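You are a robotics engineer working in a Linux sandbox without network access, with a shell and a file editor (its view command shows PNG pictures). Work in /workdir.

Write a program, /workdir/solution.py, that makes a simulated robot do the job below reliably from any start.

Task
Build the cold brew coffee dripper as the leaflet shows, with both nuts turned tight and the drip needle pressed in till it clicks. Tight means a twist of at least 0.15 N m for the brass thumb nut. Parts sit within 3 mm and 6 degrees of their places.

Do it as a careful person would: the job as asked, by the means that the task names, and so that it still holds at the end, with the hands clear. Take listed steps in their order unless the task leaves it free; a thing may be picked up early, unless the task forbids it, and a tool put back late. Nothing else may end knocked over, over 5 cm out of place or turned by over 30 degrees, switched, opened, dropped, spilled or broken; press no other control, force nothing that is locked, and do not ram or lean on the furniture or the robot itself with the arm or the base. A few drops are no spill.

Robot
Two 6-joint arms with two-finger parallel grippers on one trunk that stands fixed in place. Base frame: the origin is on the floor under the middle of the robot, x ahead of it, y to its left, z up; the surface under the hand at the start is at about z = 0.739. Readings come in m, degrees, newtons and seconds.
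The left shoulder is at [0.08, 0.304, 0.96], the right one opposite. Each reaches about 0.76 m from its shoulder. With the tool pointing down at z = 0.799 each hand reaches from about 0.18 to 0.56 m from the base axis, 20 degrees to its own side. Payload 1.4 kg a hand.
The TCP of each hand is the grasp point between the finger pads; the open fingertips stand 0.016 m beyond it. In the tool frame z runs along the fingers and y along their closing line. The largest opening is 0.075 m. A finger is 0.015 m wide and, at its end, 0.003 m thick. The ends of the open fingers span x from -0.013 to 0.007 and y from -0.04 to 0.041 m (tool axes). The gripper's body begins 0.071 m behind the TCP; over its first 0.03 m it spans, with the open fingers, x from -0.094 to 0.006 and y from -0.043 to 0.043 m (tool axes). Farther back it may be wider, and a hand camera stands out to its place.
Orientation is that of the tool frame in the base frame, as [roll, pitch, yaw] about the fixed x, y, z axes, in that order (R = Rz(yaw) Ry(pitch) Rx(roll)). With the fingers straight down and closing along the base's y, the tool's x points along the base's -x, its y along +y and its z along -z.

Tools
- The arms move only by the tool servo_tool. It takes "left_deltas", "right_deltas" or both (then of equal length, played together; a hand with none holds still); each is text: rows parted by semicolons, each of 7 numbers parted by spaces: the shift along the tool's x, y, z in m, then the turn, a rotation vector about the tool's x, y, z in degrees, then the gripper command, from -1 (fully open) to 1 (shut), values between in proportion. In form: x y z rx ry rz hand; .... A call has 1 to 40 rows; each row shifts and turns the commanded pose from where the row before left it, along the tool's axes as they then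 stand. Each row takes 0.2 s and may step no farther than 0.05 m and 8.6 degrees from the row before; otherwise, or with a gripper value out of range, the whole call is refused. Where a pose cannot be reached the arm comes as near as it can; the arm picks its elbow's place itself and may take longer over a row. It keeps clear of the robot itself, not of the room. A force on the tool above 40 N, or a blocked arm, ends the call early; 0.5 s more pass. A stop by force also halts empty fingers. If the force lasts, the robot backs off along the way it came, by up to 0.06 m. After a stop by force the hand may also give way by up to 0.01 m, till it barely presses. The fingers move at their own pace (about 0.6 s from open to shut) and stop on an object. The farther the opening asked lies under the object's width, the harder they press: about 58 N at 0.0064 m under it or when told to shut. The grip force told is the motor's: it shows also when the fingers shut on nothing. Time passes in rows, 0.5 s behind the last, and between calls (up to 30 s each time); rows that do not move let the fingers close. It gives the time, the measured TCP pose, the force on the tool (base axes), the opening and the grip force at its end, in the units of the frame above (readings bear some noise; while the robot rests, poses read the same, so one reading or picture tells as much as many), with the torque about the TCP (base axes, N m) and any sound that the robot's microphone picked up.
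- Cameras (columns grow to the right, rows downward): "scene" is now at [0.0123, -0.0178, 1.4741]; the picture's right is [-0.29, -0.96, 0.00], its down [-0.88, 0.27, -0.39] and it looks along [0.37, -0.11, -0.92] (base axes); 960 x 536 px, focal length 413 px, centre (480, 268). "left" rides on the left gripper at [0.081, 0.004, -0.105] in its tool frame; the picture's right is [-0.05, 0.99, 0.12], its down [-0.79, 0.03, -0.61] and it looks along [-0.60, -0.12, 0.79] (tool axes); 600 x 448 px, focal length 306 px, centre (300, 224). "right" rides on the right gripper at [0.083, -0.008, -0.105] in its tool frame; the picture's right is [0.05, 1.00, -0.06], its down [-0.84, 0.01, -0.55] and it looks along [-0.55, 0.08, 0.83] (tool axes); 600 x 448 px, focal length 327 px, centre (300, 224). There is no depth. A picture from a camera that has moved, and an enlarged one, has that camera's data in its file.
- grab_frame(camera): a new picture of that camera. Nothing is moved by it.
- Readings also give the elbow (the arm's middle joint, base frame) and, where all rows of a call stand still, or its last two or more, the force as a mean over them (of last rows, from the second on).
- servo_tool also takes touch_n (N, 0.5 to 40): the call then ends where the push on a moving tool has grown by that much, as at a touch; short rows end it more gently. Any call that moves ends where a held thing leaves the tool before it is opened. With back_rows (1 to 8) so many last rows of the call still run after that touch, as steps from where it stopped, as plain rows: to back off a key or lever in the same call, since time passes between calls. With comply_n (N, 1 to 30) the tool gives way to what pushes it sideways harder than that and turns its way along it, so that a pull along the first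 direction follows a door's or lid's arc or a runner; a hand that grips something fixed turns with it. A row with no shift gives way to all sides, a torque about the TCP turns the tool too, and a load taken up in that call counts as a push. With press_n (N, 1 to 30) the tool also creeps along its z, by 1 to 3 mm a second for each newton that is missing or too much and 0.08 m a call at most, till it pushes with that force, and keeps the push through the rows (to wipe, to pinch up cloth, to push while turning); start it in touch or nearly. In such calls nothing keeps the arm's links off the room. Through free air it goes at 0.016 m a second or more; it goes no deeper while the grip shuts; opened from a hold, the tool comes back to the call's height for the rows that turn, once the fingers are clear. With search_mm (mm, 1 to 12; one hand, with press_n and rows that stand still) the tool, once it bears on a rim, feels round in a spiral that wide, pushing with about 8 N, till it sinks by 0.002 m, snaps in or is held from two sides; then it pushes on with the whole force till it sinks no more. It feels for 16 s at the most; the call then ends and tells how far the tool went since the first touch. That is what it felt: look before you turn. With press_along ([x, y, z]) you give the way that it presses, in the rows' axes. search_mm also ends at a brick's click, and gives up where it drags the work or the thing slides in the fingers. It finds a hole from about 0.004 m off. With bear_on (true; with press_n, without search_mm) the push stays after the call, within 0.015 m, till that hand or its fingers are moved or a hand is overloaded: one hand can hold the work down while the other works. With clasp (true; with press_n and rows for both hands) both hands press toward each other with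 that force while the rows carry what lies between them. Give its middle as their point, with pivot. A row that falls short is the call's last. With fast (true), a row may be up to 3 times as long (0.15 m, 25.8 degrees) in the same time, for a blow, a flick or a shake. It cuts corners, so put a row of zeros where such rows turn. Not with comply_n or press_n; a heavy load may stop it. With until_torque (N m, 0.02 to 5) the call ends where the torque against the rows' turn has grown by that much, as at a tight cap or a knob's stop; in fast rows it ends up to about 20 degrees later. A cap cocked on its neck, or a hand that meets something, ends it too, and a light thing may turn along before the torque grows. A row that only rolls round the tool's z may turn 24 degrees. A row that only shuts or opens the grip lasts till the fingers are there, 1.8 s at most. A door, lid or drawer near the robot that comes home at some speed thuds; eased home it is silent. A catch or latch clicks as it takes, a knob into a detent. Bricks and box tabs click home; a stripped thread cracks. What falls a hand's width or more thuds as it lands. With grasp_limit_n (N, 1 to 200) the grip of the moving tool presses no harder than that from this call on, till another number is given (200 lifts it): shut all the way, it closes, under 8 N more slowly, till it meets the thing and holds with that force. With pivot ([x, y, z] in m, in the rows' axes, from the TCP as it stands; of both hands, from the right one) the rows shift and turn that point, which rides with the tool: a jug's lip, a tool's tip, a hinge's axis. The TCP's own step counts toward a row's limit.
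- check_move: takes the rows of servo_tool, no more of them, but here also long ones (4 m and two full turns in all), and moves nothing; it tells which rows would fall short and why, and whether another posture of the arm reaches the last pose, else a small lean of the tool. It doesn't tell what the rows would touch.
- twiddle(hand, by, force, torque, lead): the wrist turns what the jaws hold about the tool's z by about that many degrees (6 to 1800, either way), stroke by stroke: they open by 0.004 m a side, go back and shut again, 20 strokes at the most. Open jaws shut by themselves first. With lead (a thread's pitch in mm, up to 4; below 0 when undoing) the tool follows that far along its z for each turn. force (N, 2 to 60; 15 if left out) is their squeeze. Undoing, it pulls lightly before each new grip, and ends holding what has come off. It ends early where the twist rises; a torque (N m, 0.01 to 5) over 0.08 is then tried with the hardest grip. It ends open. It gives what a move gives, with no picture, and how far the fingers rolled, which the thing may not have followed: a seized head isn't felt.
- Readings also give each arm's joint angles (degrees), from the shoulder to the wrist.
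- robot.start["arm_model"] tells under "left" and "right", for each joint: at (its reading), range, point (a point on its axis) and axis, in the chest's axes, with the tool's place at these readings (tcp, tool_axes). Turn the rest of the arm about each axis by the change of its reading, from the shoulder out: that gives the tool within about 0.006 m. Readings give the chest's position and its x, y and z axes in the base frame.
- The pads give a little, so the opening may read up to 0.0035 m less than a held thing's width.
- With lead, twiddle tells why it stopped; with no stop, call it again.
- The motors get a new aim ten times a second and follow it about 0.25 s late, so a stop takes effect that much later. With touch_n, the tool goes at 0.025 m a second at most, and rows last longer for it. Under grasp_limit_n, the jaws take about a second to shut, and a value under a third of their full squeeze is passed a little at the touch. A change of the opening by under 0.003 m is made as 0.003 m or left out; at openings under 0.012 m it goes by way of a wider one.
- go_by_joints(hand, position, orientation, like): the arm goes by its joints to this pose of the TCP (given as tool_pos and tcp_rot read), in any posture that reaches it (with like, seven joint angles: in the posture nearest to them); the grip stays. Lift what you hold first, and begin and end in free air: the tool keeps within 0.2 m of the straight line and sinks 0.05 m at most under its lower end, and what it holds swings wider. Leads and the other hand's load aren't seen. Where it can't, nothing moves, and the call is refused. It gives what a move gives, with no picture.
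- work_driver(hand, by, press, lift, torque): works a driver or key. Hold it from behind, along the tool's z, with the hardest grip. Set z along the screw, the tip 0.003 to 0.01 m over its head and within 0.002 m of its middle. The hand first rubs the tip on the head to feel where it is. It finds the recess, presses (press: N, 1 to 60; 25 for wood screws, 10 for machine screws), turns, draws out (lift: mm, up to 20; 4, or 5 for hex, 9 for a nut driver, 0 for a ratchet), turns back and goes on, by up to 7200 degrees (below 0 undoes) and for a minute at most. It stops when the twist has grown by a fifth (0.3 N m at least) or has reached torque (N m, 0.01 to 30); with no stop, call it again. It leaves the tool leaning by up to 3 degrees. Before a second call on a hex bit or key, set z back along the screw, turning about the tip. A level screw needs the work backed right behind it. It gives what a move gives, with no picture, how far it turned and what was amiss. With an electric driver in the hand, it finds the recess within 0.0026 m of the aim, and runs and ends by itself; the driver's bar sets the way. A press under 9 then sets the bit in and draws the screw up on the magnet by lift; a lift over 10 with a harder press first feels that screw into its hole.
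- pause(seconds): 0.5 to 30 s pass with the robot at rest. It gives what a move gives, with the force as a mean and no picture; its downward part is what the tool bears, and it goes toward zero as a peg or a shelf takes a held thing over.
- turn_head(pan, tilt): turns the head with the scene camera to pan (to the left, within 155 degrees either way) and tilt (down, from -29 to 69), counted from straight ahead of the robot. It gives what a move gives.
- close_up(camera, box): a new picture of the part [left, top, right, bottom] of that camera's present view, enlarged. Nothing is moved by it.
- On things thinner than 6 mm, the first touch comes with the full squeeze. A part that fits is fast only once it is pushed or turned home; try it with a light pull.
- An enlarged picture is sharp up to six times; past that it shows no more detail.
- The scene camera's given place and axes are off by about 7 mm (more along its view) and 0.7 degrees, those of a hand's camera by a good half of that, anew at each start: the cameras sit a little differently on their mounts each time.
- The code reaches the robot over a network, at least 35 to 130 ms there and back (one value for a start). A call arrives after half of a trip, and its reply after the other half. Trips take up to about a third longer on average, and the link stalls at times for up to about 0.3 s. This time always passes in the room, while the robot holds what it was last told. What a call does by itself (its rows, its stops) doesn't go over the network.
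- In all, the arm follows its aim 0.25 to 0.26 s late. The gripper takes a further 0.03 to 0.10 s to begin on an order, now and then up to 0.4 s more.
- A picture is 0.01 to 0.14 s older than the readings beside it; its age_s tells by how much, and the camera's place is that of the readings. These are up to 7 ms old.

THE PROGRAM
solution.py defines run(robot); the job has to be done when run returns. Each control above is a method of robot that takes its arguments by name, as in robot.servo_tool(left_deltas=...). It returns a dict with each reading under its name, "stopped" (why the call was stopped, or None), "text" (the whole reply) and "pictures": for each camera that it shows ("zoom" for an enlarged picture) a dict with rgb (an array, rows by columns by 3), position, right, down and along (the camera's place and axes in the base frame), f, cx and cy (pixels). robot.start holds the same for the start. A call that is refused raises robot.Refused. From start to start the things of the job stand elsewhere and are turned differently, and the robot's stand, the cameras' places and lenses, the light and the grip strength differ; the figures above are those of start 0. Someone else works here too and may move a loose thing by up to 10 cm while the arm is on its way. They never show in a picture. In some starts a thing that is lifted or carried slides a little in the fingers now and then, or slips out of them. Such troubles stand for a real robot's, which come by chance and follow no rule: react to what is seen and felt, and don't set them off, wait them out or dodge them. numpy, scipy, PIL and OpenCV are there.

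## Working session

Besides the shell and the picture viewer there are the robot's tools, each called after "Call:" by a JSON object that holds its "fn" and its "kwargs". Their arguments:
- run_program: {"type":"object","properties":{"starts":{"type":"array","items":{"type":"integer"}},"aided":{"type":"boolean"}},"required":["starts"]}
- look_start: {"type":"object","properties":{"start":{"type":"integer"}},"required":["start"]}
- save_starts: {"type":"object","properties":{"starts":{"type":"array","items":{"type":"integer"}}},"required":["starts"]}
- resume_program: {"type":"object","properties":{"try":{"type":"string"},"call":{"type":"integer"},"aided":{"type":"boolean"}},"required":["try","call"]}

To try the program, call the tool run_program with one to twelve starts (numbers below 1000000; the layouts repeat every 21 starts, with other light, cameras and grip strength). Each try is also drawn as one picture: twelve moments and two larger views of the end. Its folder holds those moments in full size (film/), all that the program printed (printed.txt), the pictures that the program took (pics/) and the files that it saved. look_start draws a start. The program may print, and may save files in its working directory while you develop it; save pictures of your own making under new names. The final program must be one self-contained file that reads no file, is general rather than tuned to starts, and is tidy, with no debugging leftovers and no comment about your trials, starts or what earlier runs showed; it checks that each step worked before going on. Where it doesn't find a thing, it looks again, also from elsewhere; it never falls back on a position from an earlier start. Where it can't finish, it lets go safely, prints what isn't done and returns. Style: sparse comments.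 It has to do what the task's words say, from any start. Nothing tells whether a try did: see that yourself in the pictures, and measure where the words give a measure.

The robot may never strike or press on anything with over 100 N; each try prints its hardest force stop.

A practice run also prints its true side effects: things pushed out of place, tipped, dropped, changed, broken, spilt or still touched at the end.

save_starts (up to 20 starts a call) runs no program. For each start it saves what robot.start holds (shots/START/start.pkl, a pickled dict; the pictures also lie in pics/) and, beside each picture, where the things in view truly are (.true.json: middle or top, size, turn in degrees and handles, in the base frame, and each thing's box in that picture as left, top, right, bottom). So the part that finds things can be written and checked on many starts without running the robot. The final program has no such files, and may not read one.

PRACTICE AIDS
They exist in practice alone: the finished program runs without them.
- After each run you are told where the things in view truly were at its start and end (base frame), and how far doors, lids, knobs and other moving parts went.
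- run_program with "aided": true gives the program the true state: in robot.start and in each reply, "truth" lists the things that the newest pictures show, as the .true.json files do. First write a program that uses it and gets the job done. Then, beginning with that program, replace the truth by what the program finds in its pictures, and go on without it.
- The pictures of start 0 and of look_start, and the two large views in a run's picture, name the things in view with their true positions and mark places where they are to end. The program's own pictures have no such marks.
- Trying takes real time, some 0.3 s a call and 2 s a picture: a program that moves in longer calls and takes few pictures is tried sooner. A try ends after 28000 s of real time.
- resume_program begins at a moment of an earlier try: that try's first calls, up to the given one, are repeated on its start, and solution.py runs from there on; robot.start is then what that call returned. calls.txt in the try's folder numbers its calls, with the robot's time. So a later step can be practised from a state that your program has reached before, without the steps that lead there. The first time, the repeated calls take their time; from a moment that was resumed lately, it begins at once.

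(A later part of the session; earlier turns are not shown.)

```bash
cd /workdir && cat src/g_plan.py src/h_arm.py
```

```text
from f_find import *


# ---------------------------------------------------------------- planning

# Width of each part where it is held, and the heights over its foot that suit the fingertips, in mm.
GRIPS = {'cup': (60, (15, 23)), 'beaker': (52, (55, 72)), 'funnel': (56, (10, 15)), 'long': (22, (100, 120)),
         'shelf': (13.5, (2.5,)), 'amber': (54, (36, 52)), 'filter': (12, (39, 43)), 'dish': (56, (7, 11)),
         'short': (22, (42, 58)), 'nut': (24.4, (4, 6)), 'flask': (60, (42, 62)), 'needle': (12.6, (82,)),
         'lid': (60, (7, 10))}
SHELF_WALL, RIM = 29.25, 3.5 * MM
HOLLOW = ('cup', 'beaker', 'funnel', 'amber', 'dish', 'flask')
# The leaflet's steps, in mm: the part, its place along the base, the height of its foot over the base's foot, how far
# over that it first passes another part, where the snug fit begins, and the earlier steps whose parts take it.
Step = namedtuple('Step', 'kind x z entry snug on')
STEPS = [Step(*row) for row in (
    ('cup', 0, 12, 14, 14, ()), ('beaker', 0, 16, 28, 28, (0,)), ('funnel', 0, 93, 8, 8, (1,)),
    ('long', -SPAN, 13, 13, 13, ()), ('long', SPAN, 13, 13, 13, ()), ('shelf', 0, 145, 23, 23, (3, 4)),
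    ('amber', 0, 127, 28, 28, (5,)), ('filter', 0, 131, 59, 30, (6,)), ('dish', 0, 184, 6, 6, (6,)),
    ('short', -SPAN, 155, 13, 13, (3,)), ('short', SPAN, 155, 13, 13, (4,)), ('shelf', 0, 225, 20, 20, (9, 10)),
    ('nut', -SPAN, 241, 4, 4, (9,)), ('nut', SPAN, 241, 4, 4, (10,)), ('flask', 0, 213, 22, 22, (11,)),
    ('needle', 0, 215, 75, 14, (14,)), ('lid', 0, 284, 31, 31, (14,)))]
NUT_TRAVEL, PITCH = 6, 1
TIGHT, HARDEST_PUSH = 0.28, 30


def styles(kind, size):
    """Ways to hold a part, as tool poses in its frame, and what each costs."""
    found = []
    for lean in np.array([0, 8, 16, 24, 31, 37, 43, 48, 52, 55, 58, 61, 65, 70, 80, 90, 105, -75, -90]) * DEG:
        tips = frame(R=tool_axes(0, lean)) @ frame((np.interp(lean, (0, 40 * DEG), (2.5 * MM, -2 * MM)), 0, -0.016))
        tips[0, 3] += np.sign(lean) * np.interp(abs(lean) / DEG, (48, 64), (0, 3 * MM))
        for k, height in enumerate(GRIPS[kind][1]):
            cost = ((lean - 10 * DEG) / (45 * DEG)) ** 2 + 0.3 * k
            if kind == 'shelf':
                found += [(frame(R=rz(a * DEG)) @ shifted(tips, np.array([0, side * SHELF_WALL, height]) * MM * size),
                           cost + abs(a) / 40) for side in (-1, 1) for a in (-14, 0, 14) if 0 <= lean < 60 * DEG]
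            else:
                found.append((raised(tips, height * MM * size), cost))
    return [np.array(column) for column in zip(*found)]


def rim_pinches(kind, size):
    """Tool poses in a hollow part's frame that have its rim between the fingers, most of them aslant."""
    shape = SHAPES[kind]
    return np.array([frame((0, side * (shape.radius * size - 1.5 * MM), shape.height * size - 8 * MM),
                           rx(-side * slant * DEG) @ tool_axes(0, lean * DEG)) @ frame(-PADS)
                     for side, lean, slant in product((-1, 1), (-20, 0, 20, 40), (0, 14, 24, 32, 38, 44, 50, 56))])


def squared(hold):
    """The hold that comes of a slanted pinch once the part has tipped flat against the pads."""
    middle, closing = apply(hold, PADS), hold[:3, 1]
    return frame(middle, rot(unit(np.cross(UP, closing)) * np.arcsin(closing[2]))) @ shifted(hold, -middle)


class Room:
    """What an arm can run into."""

    def __init__(self, world, arm, but=(), alone=False):
        self.world, self.arm = world, arm
        self.items = [(t.shape, t.pose(), world.size_of(t.kind)) for t in world.known(but) if not t.held]
        self.items.append((TRUNK, np.eye(4), 1.0))
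        for other in () if alone else set(world.arms.values()) - {arm}:
            balls = other.balls()[FINGER_BALLS - 12:] + (0, 0, 0, 0.02)
            self.items.append((Shape(Balls(np.vstack([balls, (*other.pose()[:3, 3], 0.06)]))), np.eye(4), 1.0))

    def only(self, thing, T):
        room = copy(self)
        room.items = [(thing.shape, T, self.world.size_of(thing.kind))]
        return room

    def gaps(self, balls, far=0.04):
        """Distance from each ball to the nearest thing."""
        flat = balls.reshape(-1, 4)
        P, r = flat[:, :3], flat[:, 3]
        nearest = np.full(len(P), far)
        low, high = P.min(0, initial=9) - 0.05 - far, P.max(0, initial=-9) + 0.05 + far
        for shape, T, size in self.items:
            middle, half = apply(T, shape.middle * size), np.abs(T[:3, :3]) @ (shape.high - shape.middle) * size
            if np.all(middle + half > low) and np.all(middle - half < high):
                k = np.flatnonzero(P[:, 2] - r - nearest < middle[2] + half[2])
                k = k[np.max(np.abs(P[k] - middle) - half, 1) < r[k] + nearest[k]]
                if len(k):
                    nearest[k] = np.minimum(nearest[k], shape.distance(apply(inv(T), P[k]) / size) * size - r[k])
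        return nearest.reshape(balls.shape[:-1])

    def clearance(self, q, gap, load=np.zeros((0, 4))):
        """The least room round the arm in each posture; the fingers may come nearer the table than the rest."""
        balls = self.arm.balls(q, gap, load)
        over_table = balls[..., 2] - balls[..., 3] - self.world.table
        over_table[..., :FINGER_BALLS] *= 6
        room = np.minimum(self.gaps(balls), over_table)
        room[..., FINGER_BALLS:] -= 3 * MM
        room[..., -LINK_BALLS:] -= 5 * MM
        return room.min(-1)

    def passable(self, path, gap, load, margin, ends):
        """Whether the joint path keeps the margin, which shrinks toward ends that lie closer to things."""
        q = self.arm.subdivide(path, 0.012, 4 * DEG)
        at = self.arm.tool(q)[:, :3, 3]
        for end, clearance in ends:
            way = np.linalg.norm(at - self.arm.tool(end)[:3, 3], axis=1) + 0.05 * np.abs(q - end).max(1)
            margin = np.minimum(margin, clearance - 1.5 * MM + 0.15 * way)
        return bool(np.all(self.clearance(q, gap, load) > margin))

    def route(self, start, goal, gap, load):
        """Postures that lead from start to goal, or None."""
        arm, rng = self.arm, self.world.rng
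        ends = [(q, float(self.clearance(q, gap, load))) for q in (start, goal)]
        for margin, count in ((0.025, 60), (0.015, 150), (0.007, 300)):
            def free(*path):
                return self.passable(path, gap, load, margin, ends)

            if free(start, goal):
                return [start, goal]
            share = np.clip(rng.uniform(-0.4, 1.4, (6 * count, 1)), 0, 1)
            T = arm.tool(start + share * (goal - start))
            out = unit((T[:, :3, 3] - shoulder(arm.name)) * (1, 1, 0))
            bold = rng.uniform(0.1, 1, (len(T), 1))
            shift = UP * rng.uniform(0, 0.25, (len(T), 1)) - out * rng.uniform(0, 0.15, (len(T), 1)) + rng.normal(0, 0.04, (len(T), 3))
            via = arm.posture(shifted(T, bold * shift))
            via[:, 3] = np.minimum(via[:, 3], JOINT_HIGH[3] - 9 * DEG)
            via = via[arm.leeway(via) > 2 * DEG]
            via = via[self.clearance(via, gap, load) > margin][:count]
            via = sorted(via, key=lambda q: arm.way(start, q) + arm.way(q, goal))
            firsts, lasts = [], []
            for q in via:
                first, last = free(start, q), free(q, goal)
                if first and last:
                    return [start, q, goal]
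                firsts, lasts = firsts + [q] * first, lasts + [q] * last
                for a, b in [(q, b) for b in lasts[-4:] if first] + [(a, q) for a in firsts[-4:] if last]:
                    if free(a, b):
                        return [start, a, b, goal]
        return None


# The tool's pose at the part, the part's pose, the open hand's pose clear of it, the width that is held, the opening,
# the lift that frees the part, and whether this is where the part belongs.
Grasp = namedtuple('Grasp', 'arm tool part clear width opening rise home')


class Grasps:
    """For each way to hold a thing, the best side from which an arm takes or leaves it at one pose."""

    def __init__(self, room, thing, T, rise, home=False, holds=None, width=None):
        arm, size, kind = room.arm, room.world.size_of(thing.kind), thing.kind
        holds, cost = styles(kind, size) if holds is None else (holds, np.zeros(len(holds)))
        width = width or GRIPS[kind][0] * MM * size
        opening = min(OPEN, width + (0.008 if home else 0.016) + 0.014 * np.abs(holds[:, 2, 1]).max())
        if kind in SYMMETRY:
            sides = np.arange(0, 6.2, SYMMETRY[kind])
        elif 25 * DEG < tilt_of(T) < 155 * DEG:
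            sides = np.arctan2(T[2, 1], T[2, 0]) + np.arange(0, 6.2, 15 * DEG)
        else:
            sides = bearing(arm.name, T[:3, 3]) - yaw_of(T) + np.arange(0, 6.2, 15 * DEG)
        parts = T @ frame(R=rz(sides))
        tools = parts @ holds[:, None]
        total = cost[:, None] + 12 * tools[..., 2, 1] ** 2
        total[np.abs(tools[..., 2, 1] - holds[:, None, 2, 1]) > 0.55] = np.inf
        itself = room.only(thing, T)

        def toll(poses, gap, live, loaded=False):
            """What it costs to be there, for the worst of the poses."""
            tolls = np.where(live, 0.0, np.inf)
            for pose in poses:
                q = arm.posture(pose)
                leeway = arm.leeway(q)
                tolls[leeway < 2 * DEG] = np.inf
                k = np.isfinite(tolls)
                clear = room.clearance(q[k], gap)
                if not loaded:
                    clear = np.minimum(clear, 6 * itself.gaps(arm.balls(q[k], gap), 0.006).min(-1, initial=1))
                tight = np.where(clear > 1 * MM, 4 * np.exp(-np.abs(clear) / 0.005), np.inf) + 3 * np.exp(-leeway[k] / (5 * DEG))
                tolls[k] = np.maximum(tolls[k], tight + (q[k, 4] / 1.1) ** 2 + (q[k, 5] / 2.5) ** 2)
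            return tolls

        total += toll([tools], opening, np.isfinite(total))
        if kind == 'needle' and home:
            q = arm.posture(tools)
            lead = HARDEST_PUSH * arm.wind_up(q, T[:3, 3])
            total += np.abs(lead).max(-1) / (10 * DEG) + np.maximum(0, 1 - arm.leeway(q + lead) / (2 * DEG))
        total += 0.5 * toll([raised(tools, rise), raised(tools, rise / 2)], width, np.isfinite(total), True)
        tips = tools[..., :3, 3] + 0.016 * tools[..., :3, 2]
        over = (apply(T, thing.shape.corners * size)[:, 2].max() - tips[..., 2:]) + max(0.022, 0.6 * rise * (kind == 'filter'))
        back = -tools[..., :3, 2]
        beside = (thing.shape.radius * size + 0.03) / (np.linalg.norm(back[..., :2], axis=-1, keepdims=True) + 1e-6)
        ways = np.array([back * np.minimum(over / np.maximum(back[..., 2:], 0.1), beside), UP * over])
        tolls = np.array([toll([shifted(tools, way * t) for t in (1, 0.6, 0.3)], opening, np.isfinite(total)) for way in ways])
        total += 0.5 * tolls.min(0)
        self.cost = total.min(1)
        clear = shifted(tools, np.where((tolls[0] <= tolls[1])[..., None], *ways))
        self.best = [Grasp(arm, tools[k, s], parts[s], clear[k, s], width, opening, rise, home)
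                     for k, s in enumerate(total.argmin(1))]
from g_plan import *


# ---------------------------------------------------------------- moving

class Setback(Exception):
    """A step didn't go as planned and has to be begun again."""


class Stopped(Setback):
    """The robot ended a move early."""


class Astray(Setback):
    """A thing isn't where it was thought to be."""


class Arm(Limb):
    """Moves by true poses, which it turns into the poses that have to be commanded."""

    FRICTION = np.array([0.05, 0.3, 0.12, 0.45, 0.45, 0.48]) * DEG
    LAG = np.array([0, 0, 0, 0.45, 0.45, 0.45])
    STIFFNESS = np.array([400, 400, 400, 10, 10, 10])

    def connect(self, call):
        self.call, self.opening, self.load = call, OPEN, None
        self.command = self.read
        self.relax()

    def relax(self):
        """Takes the place where the arm has got to as the place where it is meant to be."""
        self.meant, self.sense, self.trim = self.q, np.zeros(6), np.zeros(6)

    @property
    def aim(self):
        """The true posture that the present command stands for."""
        return self.meant + self.error(self.levers_at(self.meant), self.belief.x)

    @property
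    def parked(self):
        a = SIDE[self.name] * 65 * DEG
        return inverse(self.name, frame(shoulder(self.name) + 0.25 * heading(a) + UP * 0.05, tool_axes(a, 0)))

    def send(self, commands, **options):
        """Each command is a pose or a new opening of the fingers."""
        rows, now, stride = [], self.command, np.array([0.048, 8.3 * DEG]) * (3 if options.get('fast') else 1)
        for T in commands:
            if np.isscalar(T):
                self.opening, T = T, now
            last, count = now, 1 + int(np.max(gap_between(now, T) / stride))
            for k in range(count):
                D = inv(now) @ blend(last, T, (k + 1) / count)
                shift, turn = D[:3, 3].round(4), (rotvec(D[:3, :3]) / DEG).round(2)
                now = now @ frame(shift, rot(turn * DEG))
                rows.append((' '.join(f'{value:.4f}' for value in (*shift, *turn, 1 - 2 * self.opening / OPEN)), now))
        for k in range(0, len(rows), 40):
            texts, poses = zip(*rows[k:k + 40])
            reply = self.call('servo_tool', **{self.name + '_deltas': '; '.join(texts)}, **options)
            self.command = poses[-1]
            if reply['stopped']:
                self.stay(reply)
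                raise Stopped(reply['stopped'])

    def stay(self, reply):
        """After a stop, makes the place where the arm stands its command again."""
        self.command = self.read
        self.relax()
        position, orientation, like = (reply[self.name + key] for key in ('_tool_pos', '_tcp_rot', '_joint angles'))
        with suppress(Setback):
            self.call('go_by_joints', hand=self.name, position=position, orientation=orientation, like=like)

    def follow(self, postures, opening=None, **options):
        """Goes through these true postures, one in each row, with each joint's command ahead by its friction and lag."""
        aims = []
        for q in map(self.angles_to_read, postures):
            self.sense, self.meant = np.clip(self.sense + (q - self.meant) / (0.25 * DEG), -1, 1), q
            aims.append(q + self.sense * self.FRICTION + self.trim)
        aims += self.LAG * np.diff(aims, axis=0, append=aims[-1:])
        self.send([opening] * (opening is not None) + list(forward(self.name, np.clip(aims, JOINT_LOW, JOINT_HIGH))), **options)

    def travel(self, path):
        postures = []
        for a, b in zip(path, path[1:]):
            stretch = self.subdivide(np.array([a, b]), 0.032 if self.load else 0.042, 7.5 * DEG)
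            postures += [(2 * a + stretch[1]) / 3, *(stretch[1:-1]), (stretch[-2] + 2 * b) / 3, b]
        self.trim = np.zeros(6)
        self.follow(postures + postures[-1:])

    def straight(self, start, *poses, step):
        """Postures from pose to pose, at most `step` apart."""
        way = []
        for A, B in zip((start,) + poses, poses):
            count = 1 + int(np.max(np.divide(gap_between(A, B), (step, 6 * DEG))))
            way += [blend(A, B, (k + 1) / count) for k in range(count)]
        return list(self.posture(np.array(way)))

    def line(self, *poses, step=0.012, **options):
        postures = self.straight(self.tool(self.aim), *poses, step=step)
        self.follow(postures + postures[-1:], **options)

    def stroke(self, T, run_up=0.007 * UP):
        """Comes to T with every joint from one side. What that misses by repeats, and is allowed for from then on."""
        start = self.posture(shifted(T, run_up)) + np.array([0.35, 0, 0, 0, -0.7, 0.7]) * DEG
        postures = self.straight(self.tool(self.aim), self.tool(start), step=0.01)
        self.follow(postures + list(start + np.outer((0, 0.35, 0.65, 0.87, 1, 1), self.posture(T) - start)))

    def learn(self):
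        self.trim = np.clip(self.trim + 0.8 * (self.meant - self.q), -1.5 * DEG, 1.5 * DEG)

    def settle(self, T, within, run_up=0.007 * UP):
        for k in range(4):
            self.stroke(T, run_up)
            miss = apply(self.pose(), TIPS) - apply(T, TIPS)
            note('   settle', miss / MM, gap_between(T, self.pose())[1] / DEG, self.trim / DEG)  # DEV
            if norm(miss) < within * (1 + k / 3):
                return
            if norm(miss) > 6 * MM:
                raise Setback("something is in the hand's way")
            self.learn()

    @contextmanager
    def way_back(self):
        """If the work inside fails, takes the hand straight back to where that began."""
        start = self.tool(self.aim)
        try:
            yield
        except Setback:
            with suppress(Setback):
                self.ease()
                self.line(start, step=0.008)
            raise

    def jaws(self, opening, squeeze=200):
        self.send([opening], grasp_limit_n=squeeze)
        return self.gap

    def ease(self, *opening):
        """Takes the strain out of the joints, so that the hand doesn't jump when the fingers open."""
        self.relax()
        self.send([blend(self.command, self.read, 0.5), self.read, self.read, *opening])

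    def wind_up(self, q, point):
        """How far the soft joints' commands must lead for each newton of straight downward push at a point."""
        _, points, axes = chain(self.name, q)
        return -np.cross(axes, point - apply(self.stand(), points))[..., 2] / self.STIFFNESS

    def press(self, T, point, more):
        """Aims at T and pushes down on the point by so many newtons more."""
        q = self.posture(T)
        self.trim = self.trim + more * self.wind_up(q, point)
        self.trim[3:] += 0.5 * np.clip(self.meant - self.q, -DEG, DEG)[3:]
        self.follow([q] * 3)

    @property
    def twisting(self):
        """The clockwise torque that the wrist puts on what it holds, by how far it lags beyond its friction."""
        axes = chain(self.name, self.q)[2][4:, 2]
        return -axes @ ((self.meant + self.trim - self.q) * self.STIFFNESS)[4:] / (axes @ axes)
```

```bash
cd /workdir && cat src/i_sight.py src/dev.py src/a_geom.py src/b_kin.py
```

```text
from h_arm import *


# ---------------------------------------------------------------- looking

class Observer:
    """Keeps the world's belief in step with what the cameras show."""

    def __init__(self, robot):
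        self.robot, self.world = robot, World(robot.start, Arm)
        self.arms = list(self.world.arms.values())
        self.views = {name: Picture(data, name) for name, data in robot.start['pictures'].items()}
        self.heard, self.setbacks = '', 0
        for arm in self.arms:
            arm.connect(self.call)

    def call(self, tool, **arguments):
        try:
            reply = getattr(self.robot, tool)(**arguments)
        except self.robot.Refused as refusal:
            raise Setback(f'the robot refused {tool}: {refusal}') from refusal
        self.heard += str(reply.get('heard', ''))
        if 'left_tool_pos' in reply:
            for arm in self.arms:
                arm.take_readings(reply)
        return reply

    def whole(self, camera):
        self.raw = self.call('grab_frame', camera=camera)['pictures'][camera]
        self.views[camera] = Picture(self.raw, camera)
        return self.views[camera]

    def close_up(self, camera, points):
        """An enlarged picture of these points."""
        view, arm = self.views[camera], self.world.arms.get(camera)
        P = apply(inv(arm.pose() @ arm.mount if arm else self.world.camera(view)), points)
        uv = np.clip(view.project(P), 0, view.size)
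        half = view.size / 2 * np.clip(np.max((np.ptp(uv, axis=0) + 30) / view.size), 0.4 if arm else 0.2, 1)
        if half[0] > 0.42 * view.size[0]:
            return self.whole(camera)
        middle = np.clip((uv.min(0) + uv.max(0)) / 2, half, view.size - half)
        box = [float(value) for value in (*(middle - half), *(middle + half))]
        return Picture(self.call('close_up', camera=camera, box=box)['pictures']['zoom'], camera)

    def mosaic(self):
        """The whole table, from enlarged parts of the scene camera's view."""
        view = self.whole('scene')
        near = view.project(apply(inv(view.told), (0.16, 0, self.world.table)))[1]
        half, tiles = view.size / 6, []
        for row in (1, 2.85):
            for column in (-1.88, 0, 1.88):
                middle = np.clip((view.size[0] / 2 + column * half[0], near - row * half[1]), half, view.size - half)
                box = [float(value) for value in (*(middle - half), *(middle + half))]
                tiles.append(self.call('close_up', camera='scene', box=box)['pictures']['zoom'])
        return Picture(stitch(self.raw, tiles), 'scene')

    def pictures(self, arm, points):
        """Close-ups from the arm's camera and, unless the points are hidden from it, from the scene camera."""
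        scene = self.views['scene']
        seen = unhidden(apply(inv(self.world.camera(scene)), evenly(points, 60)), self.world.blockers(scene, self.world.things))
        return [self.close_up(camera, points) for camera in (arm.name, 'scene')[:1 + (seen.mean() > 0.1)]]

    def sight(self, pictures, things, *doubts, least=0.55):
        """Fits the things to the pictures; each doubt tells how far some things may have shifted."""
        world, tried = self.world, []
        before = world.belief.P.copy()
        for k, doubt in enumerate(({}, *doubts)):
            world.belief.P = before.copy()
            for thing, sigma in doubt.items():
                thing.loosen(sigma)
            fit = world.fit(pictures, things)
            expected = 8 + sum(len(t.support) * CLARITY.get(things[t.index].kind, 1) for t in fit.traces)
            tried.append((np.prod(fit.support()) / expected - 0.03 * k, fit, world.belief.P))
            if tried[-1][0] > 0.74 - 0.08 * k and fit.x @ fit.x < 12 + 20 * k:
                break
        mark, fit, world.belief.P = max(tried, key=lambda row: row[0])
        import dev; dev.sighted(self, pictures, things, tried, fit)  # DEV
        if mark < least - 0.03 * min(self.setbacks, 5):
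            world.belief.P = before
            return False
        world.accept(fit)
        return True

    def go(self, arm, goal, opening=None):
        """Takes the arm to a posture, round whatever is in the way."""
        gap = arm.gap if opening is None else max(arm.gap, opening)
        load = np.zeros((0, 4))
        if arm.load:
            load = with_radii(apply(inv(arm.pose()) @ arm.load.place(), evenly(arm.load.shape.skin, 90)), 1 * MM)
        path = Room(self.world, arm).route(arm.aim, goal, gap, load)
        if path is None:
            raise Setback('there is no free way for the arm')
        arm.opening = arm.opening if opening is None else opening
        arm.travel(path)

    def park(self, *arms):
        for arm in arms:
            if np.abs(arm.aim - arm.parked).max() > 0.2:
                self.go(arm, arm.parked, None if arm.load else OPEN)

    def look_around(self, arm, stray=0):
        """Looks over the table from several postures, which also tells the arm's joint errors."""
        world, side = self.world, SIDE[arm.name]
        for swing, lean, turn in np.array([(5, 0, -10), (-10, 20, -35), (-50, 5, 45)]) + world.rng.normal(0, stray, (3, 3)):
            a = side * swing * DEG
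            T = frame(shoulder(arm.name) + 0.26 * heading(a) + UP * 0.045, tool_axes(a + side * turn * DEG, abs(lean) * DEG))
            q = arm.posture(T)
            if arm.leeway(q) < 0 or Room(world, arm).clearance(q, OPEN) < 0.025:
                continue
            self.go(arm, q)
            picture = self.whole(arm.name)
            back = inv(world.camera(picture))
            seen = [t for t in world.known() if t.kind not in (*FITTINGS, *GLASS) and picture.shows(apply(back, t.middle), 25)]
            seen = sorted(seen, key=lambda t: -t.shape.reach / norm(apply(back, t.middle)))[:8]
            if seen:
                self.sight([picture], seen, {}, {})
            if len(world.known()) < len(world.things):
                Finder(world, picture).find_lost()
        self.park(arm)

    def survey(self):
        world = self.world
        for arm in self.arms:
            world.fit_fingers(self.views[arm.name])
            arm.travel([arm.aim, arm.parked])
        self.call('turn_head', pan=0, tilt=56)
        self.call('pause', seconds=0.5)
        finder = Finder(world, self.mosaic())
        finder.find_lost()
        for arm in self.arms:
            self.look_around(arm)
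        finder.find_lost(lenient=True)
        unseen = [t for t in world.things if t.lost and t.kind not in FITTINGS]
        for thing in unseen:
            thing.lose()
        if unseen:
            self.search()

    def search(self):
        """Looks over the table from the head and, while a part is missing, with the hands' cameras."""
        def missing():
            return {t.kind for t in self.world.things if t.lost and t.astray}

        self.park(*self.arms)
        finder = Finder(self.world, self.mosaic())
        finder.review()
        for arm in self.arms:
            if missing() and not arm.load:
                self.look_around(arm, min(6 * self.setbacks + 4, 22))
        finder.find_lost(lenient=True, kinds=missing())
import sys, time, os, pickle, re, numpy as np, cv2
np.set_printoptions(precision=2,suppress=True,linewidth=220)
TIME={};LIMIT=3000;BEAT=time.time();OUT=None;REC=None;N=0;STOP=99;T0=time.time()
def note(*a):
    global OUT
    if OUT is None: OUT=open('say.txt','w')
    print('%d/%.0f/%.0f'%(REC.n,REC.t,time.time()-T0) if REC else '',*[('%.3g'%x if isinstance(x,float) else re.sub(r'\[ +','[',re.sub(' +',' ',str(x))) if isinstance(x,np.ndarray) else x) for x in a],file=OUT,flush=True)
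class Done(BaseException): pass
def watchdog():
    import faulthandler
    while time.time()-BEAT<240 and time.time()-T0<LIMIT: time.sleep(2)
    faulthandler.dump_traceback(open('hang.txt','w'));os._exit(3)
class Rec:
    def __init__(s, robot):
        global REC
        s._r=robot; s.start=robot.start; s.Refused=robot.Refused; s.n=0; s.t=robot.start.get('time_s',0); s.f=open('log.pkl','wb'); s.last=robot.start;REC=s;s.truth={}
        s._put('start',{},robot.start)
        import threading;threading.Thread(target=watchdog,daemon=True).start()
    def _put(s,name,kw,r):
        global BEAT;BEAT=time.time()
        d={k:v for k,v in r.items() if k!='pictures'};d['real']=time.time()-T0;d['took']=dict(TIME)
        d['pictures']={c:{k:v for k,v in p.items() if k!='rgb'} for c,p in r['pictures'].items()}
        pickle.dump((s.n,name,kw,d),s.f); s.f.flush()
        if r.get('truth'): s.truth=r['truth']
    def __getattr__(s,name):
        def call(**kw):
            t0=time.time();r=getattr(s._r,name)(**kw);TIME[name]=TIME.get(name,0)+time.time()-t0;s.n+=1; s._put(name,kw,r);s.t=r.get('time_s',s.t)
            if 'left_tool_pos' in r: s.last=r
            if r.get('stopped'): note('STOP',r['stopped'][:110])
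            for l in r['text'].splitlines():
                if re.search('sound|heard|click|thud|crack',l): note('SOUND',l[:150])
            return r
        return call
def sighted(job,pictures,things,tried,fit):
    global N
    w=job.world;x=w.outcome(fit);t=things[0];N+=1
    arm=w.arms.get(pictures[0].camera)
    from a_geom import inv,apply
    rel=lambda x: t.pose(x)[:3,3]-(arm.pose(x)[:3,3] if arm else 0)
    note('    sight#%d'%N,','.join(t.kind for t in things),' '.join('%.2f'%r[0] for r in tried),' '.join('%.2f/%d'%fit.support(view=v) for v in range(len(pictures))),'z2 %.0f'%(fit.x@fit.x),'d',(rel(x)-rel(w.belief.x))*1000)
    ims=[]
    for v,p in enumerate(pictures):
        im=p.rgb.copy()
        for tr in fit.traces:
            if tr.view==v:
                for u,s in zip(tr.uv,tr.support): cv2.circle(im,tuple((u*8).round().astype(int).tolist()),6,(0,255,0) if s>.4 else (255,0,0),-1,cv2.LINE_AA,3)
        ims.append(cv2.resize(im,None,fx=448/im.shape[0],fy=448/im.shape[0],interpolation=cv2.INTER_AREA))
    os.makedirs('ov',exist_ok=True);cv2.imwrite('ov_%03d.jpg'%N,np.hstack(ims)[...,::-1])
def checkpoint(job):
    r=job.robot;job.robot=None
    for v in job.views.values():
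        for k in ('tones','hues','pyramid'): v.__dict__.pop(k,None)
    import gzip
    keep={k:v.rgb for k,v in job.views.items()};raw=job.raw;job.raw=None
    for v in job.views.values(): v.rgb=None
    pickle.dump(job,gzip.open('state_%d.pkl'%REC.n,'wb',1));job.robot=r;job.raw=raw
    for k,v in job.views.items(): v.rgb=keep[k]
    note('== checkpoint',len(job.built),'s %.4f table %.4f real %.0f'%(job.world.scale,job.world.table,time.time()-T0),'cpu %.0f'%time.process_time(),{k:round(v) for k,v in TIME.items()})
    truth(job)
    if len(job.built)>=STOP: raise Done
def truth(job):
    T=REC.truth if REC else [];b=[t for t in T if 'base' in t['name']]
    if b:
        b=b[0];s=b['size'][0]/.2;a=np.radians(b['yaw']);R=np.array([[np.cos(a),np.sin(a)],[-np.sin(a),np.cos(a)]])
        note('   truth s %.3f'%s,b['centre'],b['yaw'],*['%s %s %s t%.0f%s;'%(t['name'].split()[-1],(d*1000/s).round(),((np.array(t['foot_top_z'])-b['foot_top_z'][0])*1000/s).round(1),t.get('tilt',0),' y%.0f'%((t['yaw']-b['yaw']+45)%90-45) if 'post' in t['name'] or 'shelf' in t['name'] else '') for t in T[::-1] if t is not b and np.all(np.abs(d:=R@(np.array(t['centre'])-b['centre'])[:2])<(.1,.06))])
def restore(f,robot=None):
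    import gzip
    job=pickle.load(gzip.open(f,'rb'));job.robot=robot
    from c_shapes import SHAPES
    for t in job.world.things: t.shape=SHAPES[t.kind]
    if REC: REC.n=int(f.split('_')[-1][:-4])
    return job
def final(job):
    note('== final',len(job.built),'real %.0f'%(time.time()-T0),'cpu %.0f'%time.process_time(),{k:round(v) for k,v in TIME.items()})
    if REC and not job.base.lost:
        import numpy as np
        p=job.close_up('scene',np.vstack([t.corners for t in [job.base]+job.built]));cv2.imwrite('final.jpg',p.rgb[...,::-1]);truth(job)
from collections import namedtuple
from contextlib import contextmanager, suppress
from copy import copy
from functools import cached_property, lru_cache, partial
from itertools import combinations, islice, product

import cv2
import numpy as np
from scipy.spatial import ConvexHull

UP = np.array([0.0, 0.0, 1.0])
DEG = np.pi / 180
MM = 0.001


# ---------------------------------------------------------------- geometry

def unit(v):
    return v / (np.linalg.norm(v, axis=-1, keepdims=True) + 1e-12)


def norm(v):
    return float(np.linalg.norm(v))


def rot(vec):
    return cv2.Rodrigues(np.asarray(vec, float))[0]


def rotvec(R):
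    w = np.array([R[2, 1] - R[1, 2], R[0, 2] - R[2, 0], R[1, 0] - R[0, 1]]) / 2
    sin, cos = norm(w), (np.trace(R) - 1) / 2
    if cos < -0.99:
        return cv2.Rodrigues(np.ascontiguousarray(R))[0].ravel()
    return w * (np.arctan2(sin, cos) / sin if sin > 1e-9 else 1.0)


def about(k, a):
    i, j = (k + 1) % 3, (k + 2) % 3
    R = np.zeros(np.shape(a) + (3, 3))
    R[..., k, k], R[..., i, i], R[..., j, i] = 1, np.cos(a), np.sin(a)
    R[..., j, j], R[..., i, j] = R[..., i, i], -R[..., j, i]
    return R


rx, ry, rz = (partial(about, k) for k in range(3))


def frame(p=(0, 0, 0), R=np.eye(3)):
    p = np.asarray(p, float)
    T = np.zeros((p.shape[:-1] or R.shape[:-2]) + (4, 4))
    T[..., :3, :3], T[..., :3, 3], T[..., 3, 3] = R, p, 1
    return T


def inv(T):
    return frame(-T[:3, :3].T @ T[:3, 3], T[:3, :3].T)


def apply(T, P):
    return np.asarray(P, float) @ T[:3, :3].T + T[:3, 3]


def shifted(T, d):
    return frame(T[..., :3, 3] + d, T[..., :3, :3])


def raised(T, h):
    return shifted(T, UP * h)


def blend(A, B, t):
    turn = rotvec(A[:3, :3].T @ B[:3, :3])
    return frame(A[:3, 3] + t * (B[:3, 3] - A[:3, 3]), A[:3, :3] @ rot(t * turn))


def gap_between(A, B):
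    return norm(A[:3, 3] - B[:3, 3]), norm(rotvec(A[:3, :3].T @ B[:3, :3]))


def wrap(a, period=2 * np.pi):
    return (a + period / 2) % period - period / 2


def yaw_of(T):
    return float(np.arctan2(T[1, 0], T[0, 0]))


def tilt_of(T):
    return float(np.arccos(np.clip(T[2, 2], -1, 1)))


def heading(a):
    return np.array([np.cos(a), np.sin(a), 0.0])


def twist(v):
    return frame(v[:3], rot(v[3:6]))


def scaled(s):
    return np.diag([s, s, s, 1.0])


def note(*a):  # DEV
    import dev  # DEV
    dev.note(*a)  # DEV
from a_geom import *


# ---------------------------------------------------------------- kinematics

SIDE = {'left': 1, 'right': -1}
TOOL_DOWN = np.diag([-1.0, 1.0, -1.0])
WRIST_TO_TCP = np.array([0.044, 0.0, 0.1663])
UPPER_ARM, FOREARM, FOREARM_RISE = 0.264, np.hypot(0.245, 0.06), np.arctan2(0.06, 0.245)
JOINT_LOW = np.array([-140, -88, 15, -88, -88, -118]) * DEG
JOINT_HIGH = np.array([140, 118, 175, 88, 88, 118]) * DEG


def shoulder(hand):
    return np.array([0.06, 0.3 * SIDE[hand], 0.96])


def bearing(hand, p):
    d = np.asarray(p)[:2] - shoulder(hand)[:2]
    return float(np.arctan2(d[1], d[0]))


def tool_axes(yaw, lean):
    """Fingers leaning from straight down toward the heading `yaw`, closing line level."""
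    return rz(yaw) @ ry(-lean) @ TOOL_DOWN


def chain(hand, q):
    """Tool pose, and a point on and the direction of each joint's axis; q may be a stack of postures."""
    q = np.moveaxis(q, -1, 0)
    Z = rz(q[0])
    lift = shoulder(hand) + 0.02 * Z[..., 0]
    elbow = lift + UPPER_ARM * (Z @ ry(q[1]))[..., 2]
    bend = elbow + Z @ ry(q[1] + q[2] - np.pi / 2) @ (0.245, 0, 0.06)
    B = Z @ ry(q[1] + q[2] + q[3] - np.pi)
    wrist = bend - 0.074 * B[..., 2]
    R = B @ rx(q[4]) @ rz(q[5]) @ TOOL_DOWN
    points = np.stack([lift - 0.02 * Z[..., 0], lift, elbow, bend, wrist, wrist], -2)
    axes = np.stack([Z[..., 2], Z[..., 1], Z[..., 1], Z[..., 1], B[..., 0], -R[..., 2]], -2)
    return frame(wrist + R @ WRIST_TO_TCP, R), points, axes


def forward(hand, q):
    return chain(hand, q)[0]


def inverse(hand, T):
    """Elbow-up joint angles; out of reach, they lie beyond the joints' ends."""
    R = T[..., :3, :3]
    x, y, z = np.moveaxis(T[..., :3, 3] - R @ WRIST_TO_TCP - shoulder(hand), -1, 0)
    q1 = np.arctan2(y, x)
    M = rz(-q1) @ R @ TOOL_DOWN
    pitch = np.arctan2(M[..., 0, 2], M[..., 2, 2])
    q5 = -np.arcsin(np.clip(M[..., 1, 2], -1, 1))
    q6 = np.arctan2(M[..., 1, 0], M[..., 1, 1])
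    out = np.hypot(x, y) - 0.02 + 0.074 * np.sin(pitch)
    up = z + 0.074 * np.cos(pitch)
    cos = (out ** 2 + up ** 2 - UPPER_ARM ** 2 - FOREARM ** 2) / (2 * UPPER_ARM * FOREARM)
    fold = np.arccos(np.clip(cos, -1, 1))
    q2 = np.arctan2(out, up) - np.arctan2(FOREARM * np.sin(fold), UPPER_ARM + FOREARM * np.cos(fold))
    q3 = fold + FOREARM_RISE
    return np.stack([q1, q2, q3, pitch + np.pi - q2 - q3, q5, q6], -1)


def leeway(q):
    """How far the joints are from their ends; a nearly straight elbow counts threefold."""
    return np.min(np.minimum((q - JOINT_LOW) / (1, 1, 3, 1, 1, 1), JOINT_HIGH - q), -1)
```

```bash
cd /workdir && cat src/e_world.py src/c_body.py
```

```text
from d_fit import *


# ---------------------------------------------------------------- what is believed about the robot and the things

def spread(aside, up, tilt, turn):
    """Standard deviations of a pose, from mm and degrees."""
    return np.array([aside * MM, aside * MM, up * MM, tilt * DEG, tilt * DEG, turn * DEG])


class Belief:
    """One Gaussian over everything that is known only roughly."""

    def __init__(self):
        self.x, self.P = np.zeros(0), np.zeros((0, 0))

    def add(self, sigma, mean=0.0):
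        k = len(self.x) + np.arange(len(sigma))
        self.x, self.P = np.r_[self.x, np.zeros(len(k)) + mean], np.pad(self.P, (0, len(k)))
        self.loosen(k, sigma)
        return k

    def loosen(self, k, sigma):
        self.P[k, k] += np.square(sigma)

    def fade(self, k, sigma, keep=0.0):
        self.x[k] *= keep
        self.P[k] *= keep
        self.P[:, k] *= keep
        self.loosen(k, np.sqrt(1 - keep ** 2) * sigma)

    def factor(self, k):
        """L such that x + L z, with z of unit variance, has the right spread in the entries k."""
        k = k[np.diag(self.P)[k] > 1e-14]
        sigma = np.sqrt(np.diag(self.P)[k])
        gain, axes = np.linalg.eigh(self.P[np.ix_(k, k)] / np.outer(sigma, sigma))
        live = gain > 1e-8
        return self.P[:, k] / sigma @ axes[:, live] / np.sqrt(gain[live])

    def update(self, L, z, covariance):
        self.x = self.x + L @ z
        P = self.P - L @ (np.eye(len(z)) - covariance) @ L.T
        self.P = (P + P.T) / 2


class Limb:
    """An arm's readings and how its true pose differs from them."""

    PLAY = np.array([0.1, 0.1, 0.1, 0.14, 0.12, 0.15]) * DEG
    BACKLASH = np.array([0.11, 0.05, 0.05, 0.05, 0.07, 0.06]) * DEG

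    def __init__(self, belief, name, start):
        self.belief, self.name = belief, name
        self.footing = belief.add(np.array([17, 3, 3, 0.2, 0.4, 0]) * spread(1, 1, 1, 1), (0, 0, 0, 0, -1.2 * DEG, 0))
        self.offsets = belief.add(np.array([1.2, 1.5, 1.5, 3.5, 3, 3]) * DEG)
        self.sag = belief.add(np.array([0, 1, 1.5, 2.5, 2.5, 0]) * DEG, np.array([0, 1.5, -1, 10, 14, 0]) * DEG)
        self.play = belief.add(self.PLAY)
        self.entries = np.r_[self.footing, self.offsets, self.sag, self.play]
        self.q, self.slack = None, np.zeros(6)
        self.take_readings(start)
        self.mount = inv(self.read) @ Picture(start['pictures'][name]).told

    def take_readings(self, reply):
        roll, pitch, yaw = np.radians(reply[self.name + '_tcp_rot'])
        self.read = frame(reply[self.name + '_tool_pos'], rz(yaw) @ ry(pitch) @ rx(roll))
        self.gap = float(reply[self.name + '_finger_gap'])
        self.force, self.torque = (np.array(reply[self.name + key], float) for key in ('_contact_force', '_ft_torque'))
        q = inverse(self.name, self.read)
        if self.q is not None:
            moved = np.abs(q - self.q).sum()
            self.belief.fade(self.play, self.PLAY, np.exp(-moved / 2 - min(0.2, 30 * moved)))
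            self.slack = np.clip(self.slack - (q - self.q), -self.BACKLASH, self.BACKLASH)
        self.q, self.levers = q, self.levers_at(q)

    def levers_at(self, q):
        T, points, axes = chain(self.name, q)
        arm = apply(T, (-0.044, 0, -0.11)) - points
        return axes[:, 1] * arm[:, 0] - axes[:, 0] * arm[:, 1]

    def error(self, levers, x):
        return x[self.offsets] + x[self.play] + x[self.sag] * levers + self.slack

    def angles(self, x=None):
        return self.q + self.error(self.levers, self.belief.x if x is None else x)

    def stand(self, x=None):
        shift, turn = (self.belief.x if x is None else x)[self.footing].reshape(2, 3)
        return frame(shoulder(self.name) + shift, rot(turn)) @ frame(-shoulder(self.name))

    def pose(self, x=None):
        return self.stand(x) @ forward(self.name, self.angles(x))

    def tool(self, q):
        return self.stand() @ forward(self.name, q)

    def posture(self, T):
        return inverse(self.name, inv(self.stand()) @ T)

    def angles_to_read(self, q):
        return q - self.error(self.levers_at(q - self.belief.x[self.offsets]), self.belief.x)

    def leeway(self, q):
        return np.minimum(leeway(q - self.belief.x[self.offsets]), leeway(q) + 2 * DEG)

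    def way(self, a, b):
        return norm((a - b) * (0.4, 0.35, 0.3, 0.15, 0.15, 0.1))

    def subdivide(self, path, step, turn):
        """Postures along a joint path, at most this far apart at the tool."""
        postures = [path[:1]]
        for a, b in zip(path, path[1:]):
            T = forward(self.name, np.linspace(a, b, 9))
            strides = np.max([gap_between(A, B) for A, B in zip(T, T[1:])], 0) / (step, turn)
            postures.append(np.linspace(a, b, 2 + int(8 * strides.max()))[1:])
        return np.vstack(postures)

    def balls(self, q=None, gap=None, load=np.zeros((0, 4))):
        T, points, axes = chain(self.name, self.angles() if q is None else q)
        gap = self.gap if gap is None else gap
        carried = np.vstack([hand_balls(round(gap / MM)), self.camera_balls, load])
        balls = np.concatenate([moved_balls(T, carried), link_balls(points, axes)], -2)
        return with_radii(apply(self.stand(), balls[..., :3]), balls[..., 3])

    @cached_property
    def camera_balls(self):
        return camera_balls(self.mount)

    def blockers(self, own_camera):
        T = self.pose()
        shapes = [(FINGERS[side], T @ frame((0, side * self.gap / 2, 0))) for side in FINGERS] + [(CARRIAGE, T)]
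        if not own_camera:
            shapes.append((Shape(Balls(self.balls()[len(hand_balls(0)) - 5:] + (0, 0, 0, 0.004))), np.eye(4)))
        return shapes


class Thing:
    """Lies on the table, rests on another thing or is held by an arm, unless it is lost."""

    def __init__(self, world, kind):
        self.world, self.kind, self.shape = world, kind, SHAPES[kind]
        self.own = world.belief.add(np.zeros(6))
        self.parent = self.local = self.last = None
        self.pivot, self.astray = np.eye(4), False

    def lose(self):
        self.last = self.last if self.lost else self.pose()
        self.parent, self.local, self.astray = None, None, True

    @property
    def lost(self):
        return self.local is None or (isinstance(self.parent, Thing) and self.parent.lost)

    def put(self, parent, local, sigma, pivot=np.eye(4)):
        """On another thing, local is given at nominal size. The spread applies about the pivot."""
        self.parent, self.local, self.pivot = parent, local, pivot
        self.world.belief.fade(self.own, sigma)

    def lay(self, T, sigma):
        """Has it lie by itself at this pose; the spread applies in level axes."""
        self.put(None, raised(T, -self.world.table), sigma, frame(self.shape.middle * (T[2, 2] < 0.5), T[:3, :3].T))

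    def loosen(self, sigma):
        self.world.belief.loosen(self.own, sigma)

    def pose(self, x=None):
        x = self.world.belief.x if x is None else x
        local = self.local
        if isinstance(self.parent, Thing):
            local = frame(local[:3, 3] * x[SCALE], local[:3, :3])
        under = self.parent.pose(x) if self.parent else frame((0, 0, x[TABLE]))
        return under @ local @ self.pivot @ twist(x[self.own]) @ inv(self.pivot)

    def place(self, x=None):
        """Like pose, with the size in it."""
        return self.pose(x) @ scaled(self.world.size_of(self.kind, x))

    @property
    def entries(self):
        return np.r_[self.own, self.parent.entries if self.parent else TABLE]

    @property
    def position(self):
        return self.pose()[:3, 3]

    @property
    def middle(self):
        return apply(self.place(), self.shape.middle)

    @property
    def corners(self):
        return apply(self.place(), self.shape.corners)

    @property
    def held(self):
        return isinstance(self.parent, Limb)


SCALE, TABLE = 0, 1
KINDS = ['base', 'cup', 'beaker', 'funnel', 'long', 'long', 'shelf', 'shelf', 'amber', 'filter', 'dish', 'short',
         'short', 'nut', 'nut', 'flask', 'needle', 'lid', 'rack', 'rest', 'leaflet']
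FITTINGS = ('rack', 'rest', 'leaflet')
TRUNK = Shape(Solid([(x, y, z) for x in (-200, 155) for y in (-400, 400) for z in (0, 905)]))
JITTER = spread(0.15, 0.3, 0.01, 0.05)


class World:
    def __init__(self, start, limb=Limb):
        self.belief = Belief()
        self.belief.add([0.05], 1.0)
        self.belief.add([0.008], 0.741)
        self.mounts = {'scene': self.belief.add(spread(4.5, 10, 0.45, 0.45))}
        self.mounts.update({name: self.belief.add(spread(2.5, 5.6, 0.25, 0.25)) for name in SIDE})
        self.arms = {name: limb(self.belief, name, start) for name in SIDE}
        self.things = [Thing(self, kind) for kind in KINDS]
        self.rng = np.random.default_rng(0)
        self.table_edges, self.own_sizes = None, {'leaflet': 1.0, 'rest': 1.0}

    def inside_table(self, P):
        return -np.max(P[..., :2] @ self.table_edges[:, :2].T + self.table_edges[:, 2], -1)

    @property
    def scale(self):
        return self.belief.x[SCALE]

    @property
    def table(self):
        return self.belief.x[TABLE]

    def size_of(self, kind, x=None):
        return self.own_sizes.get(kind, (self.belief.x if x is None else x)[SCALE])

    def all(self, *kinds):
        return [t for t in self.things if t.kind in kinds]

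    def one(self, kind):
        return self.all(kind)[0]

    def known(self, but=()):
        return [t for t in self.things if not t.lost and t not in but]

    def loose(self):
        return [t for t in self.known() if t.parent is None]

    def camera(self, picture, x=None):
        x = self.belief.x if x is None else x
        T = picture.told @ twist(x[self.mounts[picture.camera]])
        arm = self.arms.get(picture.camera)
        return arm.pose(x) @ inv(arm.read) @ T if arm else T

    def blockers(self, picture, but=()):
        shapes = [(t.shape, t.place()) for t in self.known(but)]
        for arm in self.arms.values():
            shapes += arm.blockers(arm.name == picture.camera)
        C = self.camera(picture)
        return [(shape, np.linalg.inv(A) @ C) for shape, A in shapes]

    def fit(self, pictures, things):
        """Fits the things to the pictures; the belief stays as it is till the fit is accepted."""
        cameras = [p.camera for p in pictures]
        entries = [[SCALE]] + [t.entries for t in things] + [self.mounts[c] for c in cameras]
        entries += [self.arms[c].entries for c in cameras if c in self.arms]
        L = self.belief.factor(np.unique(np.concatenate(entries)))
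        mean, count = self.belief.x.copy(), L.shape[1]

        def model(z):
            x = mean + L @ z[:count]
            places = np.array([t.place(x) for t in things]) @ scaled(1 + 0.003 * z[count])
            jitters = z[count + 1:].reshape(-1, 6) * JITTER
            return np.array([inv(self.camera(p, x) @ twist(j)) @ places for p, j in zip(pictures, jitters)])

        views = [(p, self.blockers(p, things)) for p in pictures]
        fit = Fit(views, [t.shape for t in things], model, count + 1 + 6 * len(pictures))
        fit.factor = L
        return fit.search(self.rng).refine()

    def outcome(self, fit):
        return self.belief.x + fit.factor @ fit.x[:fit.factor.shape[1]]

    def accept(self, fit):
        count = fit.factor.shape[1]
        self.belief.update(fit.factor, fit.x[:count], np.linalg.inv(fit.information)[:count, :count])

    def fit_fingers(self, picture):
        """Finds how a hand's camera sits from the fingers in its picture."""
        arm, mount = self.arms[picture.camera], self.mounts[picture.camera]
        L, mean = self.belief.factor(mount), self.belief.x.copy()

        def model(z):
            seat = inv(arm.read) @ picture.told @ twist((mean + L @ z[:6])[mount])
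            return np.array([[inv(seat @ twist(z[6:] * spread(0.3, 0.3, 0.1, 0.1)))]])

        fits = [Fit([(picture, [])], [finger_outline(arm.name, arm.gap)], model, 12).search(self.rng).refine((3, 2, 1.5, 1))
                for _ in range(2)]
        fit = max(fits, key=Fit.support)
        fit.factor = L
        if fit.support()[0] > 0.6:
            self.accept(fit)
            arm.mount = inv(arm.read) @ picture.told @ twist(self.belief.x[mount])
            return True
        return False
from c_shapes import *


# ---------------------------------------------------------------- the robot's own body

OPEN, EMPTY = 0.075, 0.5 * MM
TIPS, PADS = np.array([0, 0, 0.016]), np.array([-0.003, 0, 0.008])
FINGER_FRONT = 5.3
# Sections of a finger in mm: z, x of its back edge, y of its inner and of its outer face.
FINGER = np.array([(16, -7, 0, 3.2), (2, -19.3, 0, 5.8), (-10, -30.2, 0.3, 8), (-21.6, -40.8, 1, 12.5),
                   (-39.7, -60, 2.2, 19.7), (-54, -96, 3.2, 24.5), (-64, -96, 3.5, 24.5)])
FINGER_LINES = [((5.3, 3.4, 15.2), (5.4, 7.9, -10.2), 14), ((5.4, 7.9, -10.2), (6.1, 22.8, -47.5), 16),
                ((-7.7, 0.4, 14.8), (-16.7, 0.3, 4.8), 4), ((-16.7, 0.3, 4.8), (-44.4, 2.2, -25.5), 16),
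                ((5.5, 0.6, 16.3), (5.6, 1.8, 16.4), 3), ((4, 3.8, -52.8), (-12, 3.8, -52.8), 6)]
CROSSBAR = ((7.3, -30, -63.9), (6.1, -15, -62.6), 8)


def finger_shape(side):
    def section(z, back, inner, outer):
        return [(x, side * y, z) for x in (FINGER_FRONT + 0.7, back - 0.7) for y in (inner - 0.3, outer + 0.7)]
    return Shape(*[Solid(section(*FINGER[a]) + section(*FINGER[b])) for a, b in ((0, 2), (2, 4), (4, 5), (5, 6))])


def finger_outline(hand, gap):
    """The edges of both fingers that the hand's own camera sees."""
    lines = []
    for side in (-1, 1):
        for a, b, count in FINGER_LINES + [CROSSBAR] * (side == SIDE[hand]):
            lines.append((*[(x, side * (y + gap / 2 / MM), z) for x, y, z in (a, b)], count))
    return Shape(Solid(CARRIAGE.corners / MM - (0, 0, 10), lines))


FINGERS = {side: finger_shape(side) for side in (-1, 1)}
CARRIAGE = Shape(Solid([(x, y, z) for x in (-94, 6) for y in (-62, 62) for z in (-92, -63)]))


@lru_cache(None)
def hand_balls(gap_mm):
    """Centres and radii of balls that fill the gripper, in the tool frame."""
    balls = []
    for z in (15, 11, 6, 0, -7, -15, -24, -34, -44, -55):
        back, inner, outer = (np.interp(-z, -FINGER[:, 0], FINGER[:, k]) for k in (1, 2, 3))
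        r = (outer - inner) / 2
        for x in np.linspace(FINGER_FRONT - r, back + r, 2 + int((FINGER_FRONT - back - 2 * r) / max(6, 1.3 * r))):
            balls += [(x, side * (gap_mm / 2 + inner + r), z, r) for side in (-1, 1)]
    balls += [(x, y, -78, 16) for x in (-80, -56, -32, -8) for y in (-36, -12, 12, 36)]
    balls += [(-44, 0, z, 31) for z in (-110, -140, -170, -195)] + [(-70, 0, -102, 22)]
    return np.array(balls) * MM


FINGER_BALLS, LINK_BALLS = len(hand_balls(0)) - 21, 12


def camera_balls(mount):
    """Balls that fill a hand camera and its stalk, in the tool frame."""
    housing = mount[:3, 3] - 0.028 * mount[:3, 2]
    stalk = np.linspace((-0.012, 0, -0.127), housing, 10)[:-1]
    return np.vstack([np.c_[stalk, np.full(len(stalk), 0.008)], np.r_[housing, 0.02]])


def with_radii(centres, radii):
    return np.concatenate([centres, np.broadcast_to(radii, centres.shape[:-1])[..., None]], -1)


def link_balls(points, axes):
    """Balls that fill the wrist, the forearm and the upper arm."""
    lift, elbow, bend, wrist = np.moveaxis(points, -2, 0)[1:5]
    centres = np.stack([wrist + 0.06 * axes[..., 4, :], (bend + wrist) / 2 + 0.04 * axes[..., 4, :],
                        *np.linspace(bend, elbow, 7), *np.linspace(elbow, lift, 6)[1:4]], -2)
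    return with_radii(centres, np.r_[0.038, 0.04, np.full(10, 0.046)])


def moved_balls(T, balls):
    return with_radii(balls[:, :3] @ np.swapaxes(T[..., :3, :3], -1, -2) + T[..., None, :3, 3], balls[:, 3])
```

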